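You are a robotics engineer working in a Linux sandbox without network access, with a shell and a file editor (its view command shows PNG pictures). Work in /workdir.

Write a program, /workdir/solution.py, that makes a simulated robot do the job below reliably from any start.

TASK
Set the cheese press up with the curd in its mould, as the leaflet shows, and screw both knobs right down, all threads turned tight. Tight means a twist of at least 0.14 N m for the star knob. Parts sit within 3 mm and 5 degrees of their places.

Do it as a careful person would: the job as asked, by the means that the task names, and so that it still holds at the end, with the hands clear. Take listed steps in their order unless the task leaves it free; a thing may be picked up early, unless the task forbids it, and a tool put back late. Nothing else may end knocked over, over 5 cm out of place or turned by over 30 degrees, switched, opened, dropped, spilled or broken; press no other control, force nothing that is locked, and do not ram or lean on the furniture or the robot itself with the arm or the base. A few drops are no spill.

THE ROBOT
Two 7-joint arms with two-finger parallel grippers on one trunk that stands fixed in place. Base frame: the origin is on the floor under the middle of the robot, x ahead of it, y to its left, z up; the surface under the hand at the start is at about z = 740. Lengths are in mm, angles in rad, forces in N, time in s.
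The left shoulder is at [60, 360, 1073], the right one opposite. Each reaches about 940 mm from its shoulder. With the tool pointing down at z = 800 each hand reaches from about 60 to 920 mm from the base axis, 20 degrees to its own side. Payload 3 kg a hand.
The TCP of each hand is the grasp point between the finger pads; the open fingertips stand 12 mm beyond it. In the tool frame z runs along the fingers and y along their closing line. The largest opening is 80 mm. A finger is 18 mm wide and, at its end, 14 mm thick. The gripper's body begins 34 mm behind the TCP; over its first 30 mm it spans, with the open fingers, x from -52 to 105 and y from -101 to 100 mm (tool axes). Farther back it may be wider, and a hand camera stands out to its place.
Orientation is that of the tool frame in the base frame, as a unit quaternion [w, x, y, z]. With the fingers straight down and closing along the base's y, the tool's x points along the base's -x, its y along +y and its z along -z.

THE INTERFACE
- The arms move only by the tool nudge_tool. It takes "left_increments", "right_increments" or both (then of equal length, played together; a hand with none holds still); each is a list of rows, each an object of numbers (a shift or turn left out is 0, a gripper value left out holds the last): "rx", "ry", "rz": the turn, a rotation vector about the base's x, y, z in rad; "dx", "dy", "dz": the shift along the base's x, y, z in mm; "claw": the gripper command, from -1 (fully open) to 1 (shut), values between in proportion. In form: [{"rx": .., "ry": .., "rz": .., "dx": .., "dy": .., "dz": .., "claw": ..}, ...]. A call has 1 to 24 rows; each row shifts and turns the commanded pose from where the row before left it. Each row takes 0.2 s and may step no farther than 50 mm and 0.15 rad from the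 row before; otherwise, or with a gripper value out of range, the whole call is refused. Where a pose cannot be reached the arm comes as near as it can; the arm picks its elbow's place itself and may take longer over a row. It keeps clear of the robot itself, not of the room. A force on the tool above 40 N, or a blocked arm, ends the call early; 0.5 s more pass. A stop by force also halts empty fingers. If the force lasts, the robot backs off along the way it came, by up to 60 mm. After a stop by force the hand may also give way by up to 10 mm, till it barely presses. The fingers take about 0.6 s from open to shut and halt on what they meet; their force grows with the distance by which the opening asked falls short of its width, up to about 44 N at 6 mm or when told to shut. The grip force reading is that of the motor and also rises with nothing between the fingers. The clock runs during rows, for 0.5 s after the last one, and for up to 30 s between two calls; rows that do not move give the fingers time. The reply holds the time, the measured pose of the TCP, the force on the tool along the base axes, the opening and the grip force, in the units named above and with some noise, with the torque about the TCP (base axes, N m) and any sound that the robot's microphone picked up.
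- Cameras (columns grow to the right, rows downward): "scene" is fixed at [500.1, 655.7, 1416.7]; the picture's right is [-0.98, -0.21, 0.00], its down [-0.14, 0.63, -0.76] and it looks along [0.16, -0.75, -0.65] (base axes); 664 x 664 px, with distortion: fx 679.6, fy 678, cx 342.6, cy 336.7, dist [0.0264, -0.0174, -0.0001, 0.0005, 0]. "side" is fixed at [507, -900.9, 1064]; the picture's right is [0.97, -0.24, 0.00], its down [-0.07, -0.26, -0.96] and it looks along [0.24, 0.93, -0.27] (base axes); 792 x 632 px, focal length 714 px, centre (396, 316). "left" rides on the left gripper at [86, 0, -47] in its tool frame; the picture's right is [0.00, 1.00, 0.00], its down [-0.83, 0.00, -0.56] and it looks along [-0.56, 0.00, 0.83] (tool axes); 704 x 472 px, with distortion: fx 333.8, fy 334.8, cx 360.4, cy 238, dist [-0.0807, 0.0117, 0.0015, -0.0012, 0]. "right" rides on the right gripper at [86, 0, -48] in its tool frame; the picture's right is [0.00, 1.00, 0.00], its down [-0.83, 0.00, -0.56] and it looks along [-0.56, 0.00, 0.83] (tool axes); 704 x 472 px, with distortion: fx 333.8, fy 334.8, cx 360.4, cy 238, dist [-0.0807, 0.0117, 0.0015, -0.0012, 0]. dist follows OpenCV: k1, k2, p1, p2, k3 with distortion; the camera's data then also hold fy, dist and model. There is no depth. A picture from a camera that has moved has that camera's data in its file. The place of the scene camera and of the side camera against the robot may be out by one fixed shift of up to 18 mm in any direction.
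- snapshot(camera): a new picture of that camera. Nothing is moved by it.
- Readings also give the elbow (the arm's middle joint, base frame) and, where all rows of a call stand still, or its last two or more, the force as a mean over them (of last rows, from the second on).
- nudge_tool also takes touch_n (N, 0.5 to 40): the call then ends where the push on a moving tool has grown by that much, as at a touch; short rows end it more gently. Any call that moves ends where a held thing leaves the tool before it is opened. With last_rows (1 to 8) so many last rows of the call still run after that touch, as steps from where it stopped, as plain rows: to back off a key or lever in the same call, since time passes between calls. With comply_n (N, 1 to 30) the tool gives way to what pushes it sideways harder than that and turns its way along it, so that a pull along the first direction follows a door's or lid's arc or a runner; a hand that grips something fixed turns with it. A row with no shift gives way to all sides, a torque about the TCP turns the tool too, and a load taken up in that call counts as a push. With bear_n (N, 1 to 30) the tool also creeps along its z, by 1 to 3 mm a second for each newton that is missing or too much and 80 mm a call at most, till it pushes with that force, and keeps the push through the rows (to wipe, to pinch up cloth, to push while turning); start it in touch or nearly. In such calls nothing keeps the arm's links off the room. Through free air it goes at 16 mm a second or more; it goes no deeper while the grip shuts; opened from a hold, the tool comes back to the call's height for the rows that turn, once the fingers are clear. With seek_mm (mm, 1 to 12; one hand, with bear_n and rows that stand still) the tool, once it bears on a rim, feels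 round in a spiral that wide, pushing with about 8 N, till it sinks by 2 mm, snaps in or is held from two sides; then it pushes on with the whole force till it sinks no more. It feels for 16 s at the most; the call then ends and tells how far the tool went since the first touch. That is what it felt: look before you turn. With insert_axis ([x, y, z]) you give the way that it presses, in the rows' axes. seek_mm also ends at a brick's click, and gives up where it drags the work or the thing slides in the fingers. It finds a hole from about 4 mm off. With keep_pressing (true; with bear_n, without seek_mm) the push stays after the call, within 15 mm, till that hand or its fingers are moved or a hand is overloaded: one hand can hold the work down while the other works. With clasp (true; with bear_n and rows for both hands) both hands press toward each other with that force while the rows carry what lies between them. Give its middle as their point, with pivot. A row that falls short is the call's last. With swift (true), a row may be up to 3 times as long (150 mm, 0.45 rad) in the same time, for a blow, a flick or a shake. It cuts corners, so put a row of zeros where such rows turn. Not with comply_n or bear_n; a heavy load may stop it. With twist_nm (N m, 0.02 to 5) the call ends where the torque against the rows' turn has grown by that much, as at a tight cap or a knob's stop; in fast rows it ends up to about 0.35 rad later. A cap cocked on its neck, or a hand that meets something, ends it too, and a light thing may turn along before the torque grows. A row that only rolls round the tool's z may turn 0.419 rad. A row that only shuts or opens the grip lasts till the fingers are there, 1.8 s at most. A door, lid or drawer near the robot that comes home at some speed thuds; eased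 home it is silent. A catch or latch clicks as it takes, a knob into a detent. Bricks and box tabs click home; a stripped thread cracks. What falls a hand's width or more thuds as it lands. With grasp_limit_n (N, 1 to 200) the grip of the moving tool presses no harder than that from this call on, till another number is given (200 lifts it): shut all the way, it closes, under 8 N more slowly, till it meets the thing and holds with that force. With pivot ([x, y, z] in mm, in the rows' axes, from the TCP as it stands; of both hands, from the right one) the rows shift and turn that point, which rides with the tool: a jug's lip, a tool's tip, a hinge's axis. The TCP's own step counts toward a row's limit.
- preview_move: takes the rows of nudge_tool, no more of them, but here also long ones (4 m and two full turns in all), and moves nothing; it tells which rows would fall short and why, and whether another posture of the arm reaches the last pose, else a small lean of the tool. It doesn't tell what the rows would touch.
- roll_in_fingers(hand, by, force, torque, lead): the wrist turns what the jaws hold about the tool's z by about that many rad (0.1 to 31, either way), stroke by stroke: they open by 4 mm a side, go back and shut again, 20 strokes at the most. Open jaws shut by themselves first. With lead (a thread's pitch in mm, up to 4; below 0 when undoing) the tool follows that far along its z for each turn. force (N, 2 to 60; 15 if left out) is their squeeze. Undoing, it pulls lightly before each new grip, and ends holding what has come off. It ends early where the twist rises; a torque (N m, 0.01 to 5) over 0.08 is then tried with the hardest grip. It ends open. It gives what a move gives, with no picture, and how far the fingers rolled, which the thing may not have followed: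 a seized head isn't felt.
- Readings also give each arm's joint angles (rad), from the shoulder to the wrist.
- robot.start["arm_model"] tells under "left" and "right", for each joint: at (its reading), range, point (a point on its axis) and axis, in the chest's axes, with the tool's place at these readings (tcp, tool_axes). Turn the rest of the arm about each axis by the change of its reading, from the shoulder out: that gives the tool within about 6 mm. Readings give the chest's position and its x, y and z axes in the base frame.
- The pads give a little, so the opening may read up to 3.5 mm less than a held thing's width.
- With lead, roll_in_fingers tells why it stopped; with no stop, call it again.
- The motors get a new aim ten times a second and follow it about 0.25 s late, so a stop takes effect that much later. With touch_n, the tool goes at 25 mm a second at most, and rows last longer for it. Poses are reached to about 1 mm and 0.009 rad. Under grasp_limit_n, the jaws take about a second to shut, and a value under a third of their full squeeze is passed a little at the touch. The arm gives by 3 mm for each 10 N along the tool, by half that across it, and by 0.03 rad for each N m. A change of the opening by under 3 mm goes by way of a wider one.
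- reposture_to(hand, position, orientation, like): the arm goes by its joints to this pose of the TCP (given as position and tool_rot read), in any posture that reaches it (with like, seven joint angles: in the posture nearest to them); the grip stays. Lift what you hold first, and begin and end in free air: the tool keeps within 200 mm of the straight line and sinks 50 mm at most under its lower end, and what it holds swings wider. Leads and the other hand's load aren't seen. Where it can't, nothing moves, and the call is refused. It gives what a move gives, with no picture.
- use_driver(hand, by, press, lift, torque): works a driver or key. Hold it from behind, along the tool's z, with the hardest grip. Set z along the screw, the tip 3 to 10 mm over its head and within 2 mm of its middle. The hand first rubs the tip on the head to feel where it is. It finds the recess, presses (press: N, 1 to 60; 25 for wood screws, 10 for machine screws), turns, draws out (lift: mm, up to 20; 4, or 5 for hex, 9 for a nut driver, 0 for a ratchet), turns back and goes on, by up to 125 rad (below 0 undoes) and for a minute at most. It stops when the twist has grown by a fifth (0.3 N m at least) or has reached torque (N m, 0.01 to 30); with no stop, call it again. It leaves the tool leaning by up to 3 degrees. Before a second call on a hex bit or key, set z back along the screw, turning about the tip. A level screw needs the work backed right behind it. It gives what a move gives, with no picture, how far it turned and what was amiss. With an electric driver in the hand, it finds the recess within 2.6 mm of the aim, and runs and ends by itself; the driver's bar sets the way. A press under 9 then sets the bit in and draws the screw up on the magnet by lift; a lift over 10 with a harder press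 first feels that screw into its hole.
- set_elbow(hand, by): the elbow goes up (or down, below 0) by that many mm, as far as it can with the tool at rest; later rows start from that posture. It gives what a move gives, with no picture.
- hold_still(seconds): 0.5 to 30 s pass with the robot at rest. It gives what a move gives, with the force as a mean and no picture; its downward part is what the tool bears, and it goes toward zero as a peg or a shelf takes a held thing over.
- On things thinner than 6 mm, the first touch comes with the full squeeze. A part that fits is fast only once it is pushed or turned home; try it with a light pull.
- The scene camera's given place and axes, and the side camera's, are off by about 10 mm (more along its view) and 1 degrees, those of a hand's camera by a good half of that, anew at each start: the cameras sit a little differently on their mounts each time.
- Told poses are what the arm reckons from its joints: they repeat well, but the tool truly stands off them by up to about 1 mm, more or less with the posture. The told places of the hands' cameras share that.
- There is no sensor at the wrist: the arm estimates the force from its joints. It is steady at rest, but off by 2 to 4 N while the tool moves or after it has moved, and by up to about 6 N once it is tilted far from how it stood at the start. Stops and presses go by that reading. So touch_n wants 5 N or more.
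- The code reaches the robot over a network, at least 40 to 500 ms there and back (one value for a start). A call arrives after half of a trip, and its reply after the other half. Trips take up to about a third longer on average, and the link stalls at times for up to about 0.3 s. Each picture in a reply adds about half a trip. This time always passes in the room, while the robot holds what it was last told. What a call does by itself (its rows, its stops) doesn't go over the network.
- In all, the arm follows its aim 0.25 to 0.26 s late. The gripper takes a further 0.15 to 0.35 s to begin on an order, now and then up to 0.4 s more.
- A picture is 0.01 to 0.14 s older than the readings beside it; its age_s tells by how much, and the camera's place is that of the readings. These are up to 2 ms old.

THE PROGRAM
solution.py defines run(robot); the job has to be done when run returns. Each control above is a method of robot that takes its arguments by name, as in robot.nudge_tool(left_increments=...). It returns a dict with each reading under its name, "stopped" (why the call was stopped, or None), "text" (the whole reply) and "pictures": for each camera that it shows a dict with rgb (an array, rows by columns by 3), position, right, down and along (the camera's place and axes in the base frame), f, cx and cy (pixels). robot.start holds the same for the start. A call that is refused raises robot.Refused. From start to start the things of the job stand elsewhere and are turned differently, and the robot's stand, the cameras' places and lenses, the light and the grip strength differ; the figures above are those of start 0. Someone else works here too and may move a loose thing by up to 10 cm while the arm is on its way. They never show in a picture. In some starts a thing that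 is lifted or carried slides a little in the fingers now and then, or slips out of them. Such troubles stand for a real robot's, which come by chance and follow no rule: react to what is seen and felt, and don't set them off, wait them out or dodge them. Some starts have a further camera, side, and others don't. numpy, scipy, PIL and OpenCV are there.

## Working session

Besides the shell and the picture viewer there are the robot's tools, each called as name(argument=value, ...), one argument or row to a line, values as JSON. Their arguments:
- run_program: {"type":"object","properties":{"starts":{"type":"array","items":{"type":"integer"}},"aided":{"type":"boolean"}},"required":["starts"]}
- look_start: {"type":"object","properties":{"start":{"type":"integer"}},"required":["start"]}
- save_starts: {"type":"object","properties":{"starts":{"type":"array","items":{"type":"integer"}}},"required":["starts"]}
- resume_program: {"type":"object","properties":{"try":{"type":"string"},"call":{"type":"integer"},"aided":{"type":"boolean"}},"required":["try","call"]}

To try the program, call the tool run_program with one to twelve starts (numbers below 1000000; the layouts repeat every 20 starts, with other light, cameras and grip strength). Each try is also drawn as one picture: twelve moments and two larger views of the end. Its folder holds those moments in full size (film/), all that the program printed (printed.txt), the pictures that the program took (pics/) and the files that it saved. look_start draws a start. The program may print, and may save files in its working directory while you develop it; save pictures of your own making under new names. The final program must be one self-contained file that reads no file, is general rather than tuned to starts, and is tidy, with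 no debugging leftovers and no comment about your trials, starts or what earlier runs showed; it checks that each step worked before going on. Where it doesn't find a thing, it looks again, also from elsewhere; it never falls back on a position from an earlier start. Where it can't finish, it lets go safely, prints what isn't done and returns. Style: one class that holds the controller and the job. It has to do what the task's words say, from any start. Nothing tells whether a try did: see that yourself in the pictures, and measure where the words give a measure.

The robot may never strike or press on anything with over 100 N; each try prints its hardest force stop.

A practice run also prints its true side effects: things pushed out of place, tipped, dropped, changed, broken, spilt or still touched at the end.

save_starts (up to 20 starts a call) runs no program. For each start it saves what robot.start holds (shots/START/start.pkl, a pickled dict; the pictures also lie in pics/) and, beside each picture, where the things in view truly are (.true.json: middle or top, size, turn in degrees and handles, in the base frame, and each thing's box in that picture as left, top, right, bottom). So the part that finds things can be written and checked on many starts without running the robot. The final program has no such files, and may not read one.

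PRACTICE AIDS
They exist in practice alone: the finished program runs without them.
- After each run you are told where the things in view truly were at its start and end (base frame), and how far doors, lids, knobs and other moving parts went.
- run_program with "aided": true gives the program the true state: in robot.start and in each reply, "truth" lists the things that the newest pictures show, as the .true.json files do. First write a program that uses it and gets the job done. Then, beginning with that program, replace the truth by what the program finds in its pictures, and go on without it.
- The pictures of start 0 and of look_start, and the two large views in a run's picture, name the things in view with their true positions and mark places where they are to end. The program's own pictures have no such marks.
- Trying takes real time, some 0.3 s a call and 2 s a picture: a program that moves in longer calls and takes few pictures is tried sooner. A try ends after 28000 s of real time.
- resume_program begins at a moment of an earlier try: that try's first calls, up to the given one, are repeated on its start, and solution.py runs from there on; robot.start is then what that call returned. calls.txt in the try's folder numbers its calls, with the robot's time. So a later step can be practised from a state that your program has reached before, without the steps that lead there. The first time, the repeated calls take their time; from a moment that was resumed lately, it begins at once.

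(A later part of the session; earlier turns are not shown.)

```bash
cd /workdir && cat src/c_vision.py src/d_detect.py
```

```text
# ---------------------------------------------------------------- fitting models to pictures

CAMERA_MOUNT = shift(86, 0, -47.5) @ turn(-0.5973 * Y) @ turn(math.pi / 2 * Z)
OPPONENT = np.array([[1 / 3, 1 / 3, 1 / 3], [0.9, -0.9, 0.0], [0.35, 0.35, -0.7]], np.float32)


def make_view(hand, picture, position, opening):
    """A picture in brightness and two colour channels, with the pose of the tool that took it."""
    axes = np.array([picture["right"], picture["down"], picture["along"]], float).T
    tool = shift(*position)
    tool[:3, :3] = Rotation.from_matrix(axes @ CAMERA_MOUNT[:3, :3].T).as_matrix()
    image = cv2.transform(np.asarray(picture["rgb"], np.float32), OPPONENT)
    image[..., 1:] = cv2.GaussianBlur(image[..., 1:], (0, 0), 0.7)
    return Record(hand=hand, tool=tool, opening=opening, image=image, camera=tool @ CAMERA_MOUNT, load=[],
                  focus=np.array([picture["f"], picture.get("fy", picture["f"])]),
                  centre=np.array([picture["cx"], picture["cy"]]),
                  dist=np.array(picture.get("dist", np.zeros(5)), float))


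def project(view, points):
    """Pixels of points given in the camera's frame."""
    depth = np.maximum(points[..., 2], 1.0)
    x, y = np.clip(points[..., 0] / depth, -2, 2), np.clip(points[..., 1] / depth, -2, 2)
    k1, k2, p1, p2, k3 = view.dist
    r2 = x * x + y * y
    radial = 1 + r2 * (k1 + r2 * (k2 + r2 * k3))
    return np.stack([x * radial + 2 * p1 * x * y + p2 * (r2 + 2 * x * x),
                     y * radial + 2 * p2 * x * y + p1 * (r2 + 2 * y * y)], -1) * view.focus + view.centre


def in_picture(view, pixels, margin=4):
    rows, columns = view.image.shape[:2]
    return ((pixels[..., 0] > margin) & (pixels[..., 0] < columns - 1 - margin)
            & (pixels[..., 1] > margin) & (pixels[..., 1] < rows - 1 - margin))


def sample(view, pixels):
    return cv2.remap(view.image, pixels.astype(np.float32), None, cv2.INTER_LINEAR, borderMode=cv2.BORDER_REPLICATE)


def hidden(shape, points, eye, grown=-0.15):
    """Which points the shape hides from the eye; all three are in the shape's frame."""
    ray = eye - points
    length = np.linalg.norm(ray, axis=1)
    ray = ray / length[:, None]
    ray[np.abs(ray) < 1e-9] = 1e-9
    blocked = np.zeros(len(points), bool)
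    for low, high in shape.boxes:
        a, b = (low - grown - points) / ray, (high + grown - points) / ray
        blocked |= np.minimum(np.maximum(a, b).min(1), length) > np.maximum(np.minimum(a, b).max(1), 0) + 0.2
    flat = np.maximum((ray[:, :2] ** 2).sum(1), 1e-12)
    for x, y, bore, outer, low, high in shape.tubes:
        offset = points[:, :2] - (x, y)
        middle = -(offset * ray[:, :2]).sum(1) / flat
        miss = (offset ** 2).sum(1) - middle ** 2 * flat
        half = np.sqrt(np.maximum((outer + grown) ** 2 - miss, 0) / flat)
        a, b = (low - grown - points[:, 2]) / ray[:, 2], (high + grown - points[:, 2]) / ray[:, 2]
        enter = np.maximum(np.maximum(np.minimum(a, b), middle - half), 0)
        leave = np.minimum(np.minimum(np.maximum(a, b), middle + half), length)
        inside = leave - enter
        if bore > 0:
            half = np.sqrt(np.maximum((bore - grown) ** 2 - miss, 0) / flat)
            inside -= np.maximum(np.minimum(leave, middle + half) - np.maximum(enter, middle - half), 0)
        blocked |= inside > 0.2
    if shape.wire is not None:
        middles = shape.wire[:, :3]
        ahead = ray @ middles.T - (ray * points).sum(1, keepdims=True)
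        apart = (points ** 2).sum(1, keepdims=True) - 2 * points @ middles.T + (middles ** 2).sum(1)
        blocked |= ((ahead > 0) & (apart - ahead ** 2 < (WIRE + grown) ** 2)).any(1)
    return blocked


def edges_from(shape, eye):
    """The shape's sharp edges and the outlines of its round walls, as they stand for this eye."""
    found = [shape.edges]
    if shape.wire is not None:
        across = WIRE * unit(np.cross(shape.wire[:, 3:], eye - shape.wire[:, :3]))
        found += [shape.wire + np.c_[side * across, 0 * across] for side in (-1, 1)]
    for x, y, radius, low, high in shape.walls:
        bearing = math.atan2(eye[1] - y, eye[0] - x)
        spread = math.acos(min(1.0, radius / max(math.hypot(eye[0] - x, eye[1] - y), 1e-6)))
        for angle in (bearing - spread, bearing + spread) if spread > 0.3 else ():
            foot = (x + radius * math.cos(angle), y + radius * math.sin(angle))
            found.append(line((*foot, low), (*foot, high), max(1.0, (high - low) / 20)))
    return np.vstack(found)


def trace(view, shape, pose, blockers, reach):
    """Looks across each visible edge of the shape for edges in the picture, up to reach pixels off.
    pose is the shape's, and blockers are (shape, pose) pairs, all in the camera's frame."""
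    eye = inverse(pose)[:3, 3]
    edges = edges_from(shape, eye)
    edges = edges[~hidden(shape, edges[:, :3], eye)]
    points = carry(pose, edges[:, :3])
    pixels = project(view, points)
    along = project(view, points + 0.1 * edges[:, 3:] @ pose[:3, :3].T) - pixels
    scale = np.linalg.norm(along, axis=1) * points[:, 2] / (0.1 * view.focus[0])
    keep = in_picture(view, pixels) & (points[:, 2] > 20) & (scale > 0.3)
    for other, where in blockers:
        back = inverse(where)
        keep &= ~hidden(other, carry(back, points), back[:3, 3], 0.4)
    if keep.sum() < 6:
        return None
    pixels, along = pixels[keep], unit(along[keep])
    normals = along[:, ::-1] * (1, -1)
    offsets = np.arange(-reach - 1, reach + 1.01, 0.5)
    grid = pixels[:, None] + offsets[:, None] * normals[:, None]
    profile = sum(sample(view, grid + side * along[:, None]) for side in (-0.9, 0.0, 0.9)) / 3
    slope = np.linalg.norm(profile[:, 3:] - profile[:, :-3], axis=2) / 1.5
    contrast = slope / (0.5 * (profile[:, 3:, 0] + profile[:, :-3, 0]) + 30)
    left, middle, right = slope[:, :-2], slope[:, 1:-1], slope[:, 2:]
    nearby = cv2.dilate(slope, np.ones((1, 11), np.uint8))[:, 1:-1]
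    strength = contrast[:, 1:-1] ** 2
    strength = strength / (strength + 0.03 ** 2) * ((middle > left) & (middle >= right) & (middle > 0.35 * nearby))
    places = offsets[2:-3] + 0.25 + 0.25 * (right - left) / np.maximum(2 * middle - left - right, 1e-6)
    best = np.argsort(-strength, axis=1)[:, :6]
    return Record(points=edges[keep, :3], pixels=pixels, normals=normals, reach=reach,
                  places=np.take_along_axis(places, best, 1), strength=np.take_along_axis(strength, best, 1))


def linearise(sights, change, reach):
    """Traces every sight, and gives how far each edge point moves across its edge for each parameter."""
    traces = []
    for sight in sights:
        pose = sight.pose(change)
        found = trace(sight.view, sight.shape, pose, sight.blockers, reach)
        if found is None:
            continue
        found.rates = np.zeros((len(found.points), len(change)))
        for k in sight.depends:
            moved = carry(sight.pose(change + 1e-4 * np.eye(len(change))[k]), found.points)
            found.rates[:, k] = ((project(sight.view, moved) - found.pixels) * found.normals).sum(1) / 1e-4
        traces.append(found)
    if not traces:
        return None
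    joined = {key: np.vstack([getattr(t, key) for t in traces]) for key in ("rates", "places", "strength")}
    weights = np.concatenate([np.full(len(t.points), min(1.0, 40 / len(t.points))) for t in traces])
    return Record(weights=weights, **joined)


def agreement(traced, step, width):
    """For each edge point and picture edge near it, how well they meet after a step of the parameters."""
    misses = (traced.rates @ step)[:, None] - traced.places
    return misses, traced.strength * np.exp(-0.5 * (misses / width) ** 2)


def search(sights, change, spread, reach):
    """A random search for the parameters that lay most edge points on picture edges."""
    draws = np.random.default_rng(0).standard_normal((5, 700, len(change)))
    for scale, width in ((1.0, 1.6), (0.4, 1.2)):
        traced = linearise(sights, change, reach)
        if traced is None:
            break
        offsets = np.arange(-reach, reach + 0.01, 0.5)
        table = (traced.strength[:, :, None] * np.exp(-0.5 * ((offsets - traced.places[:, :, None]) / width) ** 2))
        table = np.pad(table.max(1) - 0.5 * table.max(1).mean(1, keepdims=True), ((0, 0), (1, 1)))
        seeds, rows = np.zeros((1, len(change))), np.arange(len(table))
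        for draw, narrowing in zip(draws, (0.7, 0.35, 0.2, 0.1, 0.05)):
            steps = np.vstack([seeds, np.resize(seeds, draw.shape) + draw * spread * scale * narrowing])
            cells = np.clip(np.rint(2 * (steps @ traced.rates.T + reach) + 1), 0, table.shape[1] - 1).astype(int)
            score = table[rows, cells].mean(1) - 0.004 * (((change + steps) / spread) ** 2).sum(1)
            seeds = steps[np.argsort(-score)[:max(1, int(60 * narrowing))]]
        change = change + seeds[0]
    return change


def fit(sights, spread, reach=0, change=None):
    """Fits parameters, each known to about its spread, so that the models' edges meet the pictures'.
    Gives them and the share of the visible edge points that then lie on an edge."""
    spread = np.maximum(np.array(spread, float), 1e-6)
    change = np.zeros(len(spread)) if change is None else change
    if reach:
        change = search(sights, change, spread, reach)
    for widths in ((2.0, 1.5, 1.2, 1.0), (1.0, 0.8, 0.7, 0.6), (0.6, 0.6, 0.6)):
        traced = linearise(sights, change, 5)
        if traced is None:
            return change, 0.0
        step = np.zeros(len(spread))
        for width in widths:
            misses, meets = agreement(traced, step, width)
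            shares = meets / (meets.sum(1, keepdims=True) + 0.15) * (traced.weights / (0.6 * width) ** 2)[:, None]
            normal = traced.rates.T @ (traced.rates * shares.sum(1, keepdims=True)) + np.diag(spread ** -2.0)
            step -= np.linalg.solve(normal, traced.rates.T @ (shares * misses).sum(1) + (change + step) / spread ** 2)
        change = change + step
    return change, float(agreement(traced, step, 0.8)[1].max(1).sum() / (len(traced.places) + 3))


def fit_widely(sights, spread, tries, enough, reach=12):
    """Fits from several starting points, until one gives a good enough share. Gives the best."""
    seeds = np.random.default_rng(1).uniform(-1.8, 1.8, (tries, len(spread))) * spread
    best = None
    for seed in seeds * np.minimum(1, np.arange(tries) / 4)[:, None]:
        found = fit(sights, spread, reach, seed)
        if best is None or found[1] > best[1] + 0.02:
            best = found
        if best[1] >= enough:
            break
    return best


def pad_sight(view, mount, first=0):
    """The finger pads in a view; six parameters from the first on move the camera on its mount."""
    return Record(view=view, shape=pad_marks(view.opening), blockers=[], depends=range(first, first + 6),
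                  pose=lambda change: inverse(nudged(mount, change[first:first + 6])))


def mount_from_pads(views):
    """How a camera sits on its hand, by where it sees the finger pads."""
    sights, found = [pad_sight(view, CAMERA_MOUNT) for view in views], []
    for size, tries in ((5, 60), (9, 300), (15, 1200)):
        spread = np.array([size, 0.7 * size, size, 0.007, 0.007, 0.007])
        found.append(fit(sights, spread, 0, fit_widely(sights[::2], spread, tries, 0.85, 16)[0]))
        if found[-1][1] > 0.8:
            break
    return nudged(CAMERA_MOUNT, max(found, key=lambda entry: entry[1])[0])


# ---------------------------------------------------------------- finding things on the table

TABLE, BOARD = 740.0, 7.7
AREA = (520.0, 1040.0, -700.0, 660.0)
CELL = 1.6
PARTS = {"tray": 1, "mould": 1, "curd": 1, "follower": 1, "pusher": 1, "oak bar": 1, "spring": 2, "red bar": 1,
         "collar": 2, "knob": 2}
GROUNDS = ("base", "square board", "peg board")
ROUND = ("mould", "curd", "follower", "pusher", "spring", "collar")

# Against the bare table: log brightness, log red over green, log green over blue; then how far brightness strays.
COLOURS = {
    "base": (-0.29, -0.29, -0.40, 0.35), "tray": (0.15, -0.25, -0.34, 0.7), "mould": (0.45, -0.21, -0.33, 0.4),
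    "curd": (0.41, -0.17, -0.11, 0.25), "follower": (0.07, -0.63, -0.68, 0.4), "pusher": (-0.03, 0.05, 0.01, 0.3),
    "oak bar": (-0.2, 0.06, 0.04, 0.3), "spring": (-0.25, -0.63, 0.0, 0.5), "red bar": (-0.35, 0.62, -0.27, 0.4),
    "collar": (-0.2, 0.01, 0.62, 0.6), "knob": (-0.65, -0.26, -0.38, 0.45), "square board": (0.19, -0.11, -0.12, 0.25),
    "peg board": (0.19, -0.11, -0.12, 0.25), "leaflet": (0.35, -0.21, -0.33, 0.4), "table": (0.0, 0.0, 0.0, 0.35),
}


def rest(level, turns=1, span=math.pi, tip=0.0, lift=0.0):
    """A way to lie: with its clearest outline at that level, tried at so many headings, tipped about y and lifted."""
    return Record(level=level, pose=shift(0, 0, lift) @ turn(tip * Y),
                  headings=(np.arange(turns) - turns // 2) * span / turns)


RESTS = {
    "base": [rest(22, 60)], "tray": [rest(16, 24, 2 * math.pi)], "mould": [rest(64)], "curd": [rest(46)],
    "follower": [rest(7)], "pusher": [rest(35)], "oak bar": [rest(18, 60)], "spring": [rest(28)],
    "red bar": [rest(12, 60)], "collar": [rest(9)], "knob": [rest(18, 4, math.pi / 3)],
    "square board": [rest(8, 30, math.pi / 2)], "peg board": [rest(8, 60)],
    "leaflet": [rest(2, 21, 0.5, -57 * DEG, 2)],
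}


def log_colour(image):
    logs = np.log(np.maximum(cv2.transform(image, np.linalg.inv(OPPONENT)), 0) + 6)
    return cv2.transform(logs, np.array([[1 / 3, 1 / 3, 1 / 3], [1, -1, 0], [0, 1, -1]]))


def likeness(colour, kind):
    """From 0 to 1, how much these colours, taken against the table's, are those of the kind."""
    *mean, stray = COLOURS[kind]
    spread = 0.055 + 0.16 * math.hypot(*mean[1:])
    return np.exp(-0.5 * (((colour - np.float32(mean)) / np.float32([stray, spread, spread])) ** 2).sum(-1))


def fingers_in(view):
    """The fingers and their pose in the camera's frame."""
    return fingers(view.opening), inverse(view.camera) @ view.tool


def beside_fingers(view):
    """A mask of the pixels that the fingers leave free."""
    mask = np.ones(view.image.shape[:2], np.uint8)
    shape, pose = fingers_in(view)
    for low, high in shape.boxes:
        corners = project(view, carry(pose, list(itertools.product(*zip(low - 1.5, high + 1.5)))))
        cv2.fillConvexPoly(mask, cv2.convexHull(corners.astype(np.int32)), 0)
    return mask


def from_above(view, height, area):
    """The picture redrawn on a level plane, with the weight that each cell of it deserves."""
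    x, y = np.meshgrid(*[np.arange(low + 1.5 * CELL, high, 4 * CELL) for low, high in (area[:2], area[2:])])
    points = carry(inverse(view.camera), np.stack([x, y, height + 0 * x], -1))
    weight = (points[..., 2] > 0.5 * np.abs(points[..., :2]).max(-1)) * (300 / np.linalg.norm(points, axis=-1)) ** 4
    pixels, weight = (cv2.resize(a.astype(np.float32), None, fx=4, fy=4) for a in (project(view, points), weight))
< truncated lines 288-295 >
..._above(view, TABLE, AREA) for view in views)])
    return np.median(colours[(colours[:, 1] > 0.12) & (colours[:, 2] > 0.15)], 0)


def plan_view(views, height, area):
    """What the views agree on in a level plane: the direction of its edges, and each view's colours."""
    edges, total, colours = 0.0, 0.02, []
    for view in views:
        image, weight = from_above(view, height, area)
        dx, dy = (cv2.Sobel(image, cv2.CV_32F, k, 1 - k) / (8 * (image[..., :1] + 30)) for k in (1, 0))
        xx, yy, xy = (dx * dx).sum(-1), (dy * dy).sum(-1), (dx * dy).sum(-1)
        edges = edges + np.stack([xx - yy, 2 * xy]) * weight / (xx + yy + 0.03 ** 2)
        total = total + weight
        colours.append((log_colour(image) - view.table, weight))
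    return Record(edges=edges / total, total=total, colours=colours)


def coloured(plan, kind):
    return sum(likeness(colour, kind) * weight for colour, weight in plan.colours) / plan.total


def stencil(points, values, half):
    grid = np.zeros((2 * half + 1, 2 * half + 1), np.float32)
    cells = np.clip(np.rint(points[:, :2] / CELL).astype(int) + half, 0, 2 * half)
    np.add.at(grid, (cells[:, 1], cells[:, 0]), values / len(points))
    return grid


def guesses(kind, way, plan, ground, area, count):
    """The poses at which the outline and the colour of a shape that lies that way best meet the plan view."""
    shape, colour = SHAPES[kind], coloured(plan, kind)
    pose = way.pose
    eye = carry(inverse(pose), 1e4 * Z)
    edges = edges_from(shape, eye)
    edges = edges[~hidden(shape, edges[:, :3], eye)]
    points, tangents, face = carry(pose, edges[:, :3]), edges[:, 3:] @ pose[:3, :3].T, carry(pose, shape.skin[::3])
    near = (np.abs(points[:, 2] - way.level) < 7) & (np.abs(tangents[:, 2]) < 0.9)
    points, tangents, face = points[near], tangents[near], face[np.abs(face[:, 2] - way.level - 19) < 21]
    half = int(np.linalg.norm(np.vstack([points, face])[:, :2], axis=1).max() / CELL) + 2
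    scores = []
    for angle in way.headings:
        turned = carry(turn(angle * Z), points)
        double = 2 * (np.arctan2(tangents[:, 0], -tangents[:, 1]) + angle)
        outline = sum(cv2.filter2D(channel, -1, stencil(turned, values, half), borderType=cv2.BORDER_CONSTANT)
                      for channel, values in zip(plan.edges, (np.cos(double), np.sin(double))))
        filling = cv2.filter2D(colour, -1, stencil(carry(turn(angle * Z), face), 1.0, half),
                               borderType=cv2.BORDER_CONSTANT)
        scores.append(np.maximum(outline, 0) * filling)
    best, found = np.max(scores, 0), []
    for _ in range(count):
        row, column = np.unravel_index(best.argmax(), best.shape)
        angle = way.headings[np.argmax([score[row, column] for score in scores])]
        place = shift(area[0] + CELL * column, area[2] + CELL * row, ground)
        found.append((float(best[row, column]), place @ turn(angle * Z) @ pose))
        cv2.circle(best, (int(column), int(row)), int(min(shape.radius, 25) / CELL) + 2, 0, -1)
    return found


def thing_sight(view, shape, pose, others=(), first=0):
    """A shape in a view, behind the fingers and other things; six parameters from the first on move it."""
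    back = inverse(view.camera)
    blockers = [fingers_in(view)] + [(SHAPES[other.kind], back @ other.pose) for other in others]
    return Record(view=view, shape=shape, blockers=blockers, depends=range(first, first + 6),
                  pose=lambda change: back @ nudged(pose, change[first:first + 6]))


def showing(views, kind, pose):
    """The views that show this thing best."""
    def distance(view):
        middle = carry(inverse(view.camera) @ pose, SHAPES[kind].height / 2 * Z)
        inside = middle[2] > 20 and in_picture(view, project(view, middle), -SHAPES[kind].radius / 2)
        return np.linalg.norm(middle) if inside else math.inf
    ranked = sorted(views, key=distance)
    return [view for view in ranked[:5] if distance(view) < min(650, 1.7 * distance(ranked[0]) + 150)]


def colour_share(sights, kind):
    """How much the visible surface of the sighted thing has the colour of its kind."""
    shares = []
    for sight in sights:
        pose, shape = sight.pose(np.zeros(6)), sight.shape
        skin = shape.skin[::len(shape.skin) // 300]
        points = carry(pose, skin[~hidden(shape, skin, inverse(pose)[:3, 3])])
        pixels = project(sight.view, points)
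        keep = in_picture(sight.view, pixels) & (points[:, 2] > 20)
        for other, where in sight.blockers:
            keep &= ~hidden(other, carry(inverse(where), points), inverse(where)[:3, 3], 0.4)
        if keep.any():
            shares.append(likeness(log_colour(sample(sight.view, pixels[None, keep]))[0] - sight.view.table, kind))
    return float(np.concatenate(shares).mean()) if shares else 0.0


def ground_under(points, others):
    """The height of the table, a board or the base's plate at these points."""
    heights = np.full(len(points), TABLE)
    for other in others:
        if other.kind in GROUNDS:
            (_, high), = SHAPES[other.kind].boxes
            inside = (np.abs(carry(inverse(other.pose), points)[:, :2]) < high[:2]).all(1)
            heights[inside] = np.maximum(heights[inside], TABLE + high[2])
    return heights


def resting(kind, way, pose, others, sway):
    """How a thing that lies that way, with its outline about where the pose has it, rests on the ground.
    Over an edge it tips as if its weight were shifted by sway."""
    seen = carry(pose @ inverse(way.pose), way.level * Z)
    level = turn(heading(pose @ inverse(way.pose)) * Z)
    skin = carry(level @ way.pose, SHAPES[kind].skin[::3])
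    skin, lean = skin[skin[:, 2] < skin[:, 2].min() + 8], np.eye(4)
    lowest = skin[:, 2].min()
    for _ in range(2):
        foot = seen - way.level * lean[:3, 2]
        needed = ground_under(skin + foot, others) - skin[:, 2] + lowest
        plane = linprog([1, *sway], -np.c_[np.ones(len(skin)), skin[:, :2]], -needed,
                        bounds=[(None, None), (-0.55, 0.55), (-0.55, 0.55)]).x
        lean = turn_between(Z, [-plane[1], -plane[2], 1])
    return shift(*(seen - way.level * lean[:3, 2])[:2], plane[0]) @ lean @ level @ way.pose


def way_of(kind, pose):
    return min(RESTS[kind], key=lambda way: abs(way.pose[2, 2] - pose[2, 2]))


def tray_heading(views, pose):
    """The tray's pose, turned about its axis to where its spout and its pins show best."""
    turned = [pose @ turn(angle * DEG * Z) for angle in range(-27, 28, 3)]
    fits = [fit([thing_sight(view, TRAY_MARKS, one) for view in views], [0.3, 0.3, 0.2, 0, 0, 0.03]) for one in turned]
    best = np.argmax([share for _, share in fits])
    return turned[best] @ turn(fits[best][0][5] * Z)


def settle(kind, pose, views, others=(), slack=3.0):
    """Fits a thing to the views: resting on the ground or, where that shows clearly better, leaning freely."""
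    shape, views, seeds = SHAPES[kind], showing(views, kind, pose), []
    for sway in ((0, 0), (4, 4), (-4, 4), (-4, -4), (4, -4)) if kind in PARTS else ():
        seed = resting(kind, way_of(kind, pose), pose, others, sway)
        if all(np.abs(difference(seed, other)[2:] * (0.5, 30, 30, 0)).max() > 1 for other in seeds):
            seeds.append(seed)
    spin = 0.0 if kind in ROUND and pose[2, 2] > 0.7 else min(0.15, 2 * slack / shape.radius)
    blockers, tried = [other for other in others if other.kind == "base"], []

    def attempt(seed, rise, lean, tries, handicap):
        sights = [thing_sight(view, shape, seed, blockers) for view in views]
        change, share = fit_widely(sights, np.array([slack, slack, rise, lean, lean, spin]), tries, 0.62)
        tried.append((share - handicap, share, nudged(seed, change)))

    for seed in seeds or [pose]:
        leaning = seed[2, 2] < 0.9995 and kind in PARTS
        attempt(seed, *((1.2, 0.03) if leaning else (0.7, 0.003)), 2, 0.01 * len(tried))
    if kind in PARTS and 0.3 < max(entry[1] for entry in tried) < 0.6:
        attempt(max(tried, key=lambda entry: entry[0])[2], 4, min(0.15, 9 / shape.radius), 3, 0.1)
    _, share, pose = max(tried, key=lambda entry: entry[0])
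    if kind == "tray":
        pose, share = fit_standing(views, kind, tray_heading(views, pose), blockers, [1, 1, 0.5, 0.005, 0.005, 0.01], 1)
    colour = colour_share([thing_sight(view, shape, pose, blockers) for view in views], kind)
    return Record(kind=kind, pose=pose, share=share, colour=colour, score=share * math.sqrt(colour))


def overlap(thing, other):
    """Whether two things would stand in the same place."""
    gap = np.linalg.norm(carry(thing.pose, SHAPES[thing.kind].height / 2 * Z)
                         - carry(other.pose, SHAPES[other.kind].height / 2 * Z))
    reach = min(20, max(SHAPES[thing.kind].radius, SHAPES[other.kind].radius))
    return gap < reach and (thing.kind in PARTS) == (other.kind in PARTS)


def detect(kind, views, plans, count, area=AREA, others=()):
    """So many of the likeliest things of a kind in the views, best first, apart from the others.
    plans keeps the plan views for the next call."""
    found = []
    for way, ground in itertools.product(RESTS[kind], (0, BOARD) if kind in PARTS else (0,)):
        height = TABLE + 4 * round((ground + way.level) / 4)
        if height not in plans:
            plans[height] = plan_view(views, height, area)
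        found += guesses(kind, way, plans[height], TABLE + ground, area, 4 if kind in PARTS else 1)
    things = []
    for likelihood, pose in sorted(found, key=lambda guess: -guess[0]):
        sure = [thing for thing in things if thing.share > 0.55 and thing.colour > 0.15]
        if len(sure) >= count or likelihood < 0.04:
            break
        if not any(overlap(Record(kind=kind, pose=pose), other) for other in [*sure, *others]):
            things.append(settle(kind, pose, views, others))
    kept = []
    for thing in sorted(things, key=lambda thing: -thing.score):
        if not any(overlap(thing, other) for other in [*kept, *others]):
            kept.append(thing)
    return kept[:count]


def face_pins(base, views):
    """Turns the base round if its pins show better at the other side."""
    pins = model([circle(2.9, z, x, y, 1.0) for x, y in BASE_PINS for z in (DECK, DECK + 7)],
                 [(x, y, 0, 2.9, DECK, DECK + 8) for x, y in BASE_PINS])
    base.pose = max((base.pose, base.pose @ turn(math.pi * Z)), key=lambda pose: fit(
        [thing_sight(view, pins, pose) for view in showing(views, "base", pose)], [0.5, 0.5, 0.5, 0, 0, 0])[1])


def adjust(views, mounts, things):
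    """Fits the cameras' mounts and the things' poses together to all views, and gives the mounts."""
    first = {hand: 6 * k for k, hand in enumerate(mounts)}
    sights = [pad_sight(view, mounts[view.hand], first[view.hand]) for view in views]
    for place, thing in zip(itertools.count(6 * len(mounts), 6), things):
        for view in showing(views, thing.kind, thing.pose):
            def pose(change, view=view, thing=thing, place=place):
                camera = view.tool @ nudged(mounts[view.hand], change[first[view.hand]:][:6])
                return inverse(camera) @ nudged(thing.pose, change[place:place + 6])
            sights.append(Record(view=view, shape=SHAPES[thing.kind], blockers=[fingers_in(view)], pose=pose,
                                 depends=np.r_[first[view.hand] + np.arange(6), place + np.arange(6)]))
    spreads = [[1, 1, 1, 0.008, 0.008, 0.008]] * len(mounts)
    spreads += [[2, 2, 0.7, 0.002, 0.002, 0 if thing.kind in ROUND else 0.01] for thing in things]
    changes = fit(sights, np.ravel(spreads))[0].reshape(-1, 6)
    for thing, change in zip(things, changes[len(mounts):]):
        thing.pose = nudged(thing.pose, change)
    return {hand: nudged(mounts[hand], change) for hand, change in zip(mounts, changes)}


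def clasped(kind, grip):
    """A part's pose in the tool's frame as the shut pads square it: a frame between the pads, and the part in that."""
    pads = carry(inverse(grip), 5 * Z)
    middle = np.array([pads[0] * kind.endswith("bar"), 0, pads[2]])
    frame, axis = shift(*carry(grip, middle)), unit(grip[:3, 2] * (1, 0, 1))
    frame[:3, :3] = np.c_[np.cross(Y, axis), Y, axis]
    frame[1, 3] = math.copysign(50.5, frame[1, 3]) if kind == "tray" else 0
    spin = heading(inverse(frame) @ grip)
    if kind.endswith("bar"):
        spin = math.pi * round(spin / math.pi)
    return frame, turn(spin * Z) @ shift(*-middle)


def fit_held(view, kind, grip):
    """A held part's pose in the tool's frame and how well it shows there: as it was, unless it has clearly slid."""
    shape = COIL if kind == "spring" else SHAPES[kind]
    squash = np.diag([1, min(1, (view.opening - 0.5) / 54.2) if kind == "curd" else 1, 1, 1])
    spin = {"tray": 0.03, "knob": 0.1, "spring": 0.5}.get(kind, 0.0 if kind in ROUND else 0.006)
    spread = np.array([1.0, 0.4, 1.0, 0.03 if kind == "tray" else 0.008, 0.025, spin])

    def attempt(grip, wider, tries):
        frame, local = clasped(kind, grip)
        seen = inverse(view.camera) @ view.tool @ frame
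        sight = Record(view=view, shape=shape, blockers=[fingers_in(view)], depends=range(6),
                       pose=lambda change: seen @ nudged(np.eye(4), change) @ squash @ local)
        change, share = fit_widely([sight], spread * (wider, 1, wider, 1, wider, 1), tries, 1.0, 7 + 2 * wider)
        return frame @ nudged(np.eye(4), change) @ local, share

    def best(wider, tries):
        grips = [grip @ turn(k * math.pi / 3 * Z) for k in range(6 if kind == "spring" else 1)]
        found = max((attempt(one, wider, tries // len(grips) + 1) for one in grips), key=lambda entry: entry[1])
        if kind == "tray":
            found = inverse(view.tool) @ tray_heading([view], view.tool @ found[0]), found[1]
        return attempt(found[0], 1, 1) if kind == "tray" or wider > 1 else found

    steady, slid = best(1, 1), best(5, 30)
    return slid if slid[1] > steady[1] + 0.05 else steady


def fit_standing(views, kind, pose, others, spread, tries=3, enough=0.5):
    """A thing's pose near the given one, behind the others and what the hand held, and how well it shows there."""
    sights = [thing_sight(view, SHAPES[kind], pose, [*others, *view.load]) for view in views]
    change, share = fit_widely(sights, np.array(spread, float), tries, enough, 12 if tries > 1 else 0)
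    return nudged(pose, change), share


def fit_rod_tops(views, base, rods):
    """The base's pose, shifted so that the tops of these rods are just where the views show them."""
    sights = []
    for view, x in itertools.product(views, rods):
        sights.append(thing_sight(view, SHAPES["rod top"], base, view.load))
        sights[-1].pose = lambda change, pose=sights[-1].pose, x=x: pose(change) @ shift(x)
    change, share = fit(sights, [0.7, 0.7, 0.5, 0, 0, 0.003 * (len(rods) - 1)])
    return nudged(base, change), share
```

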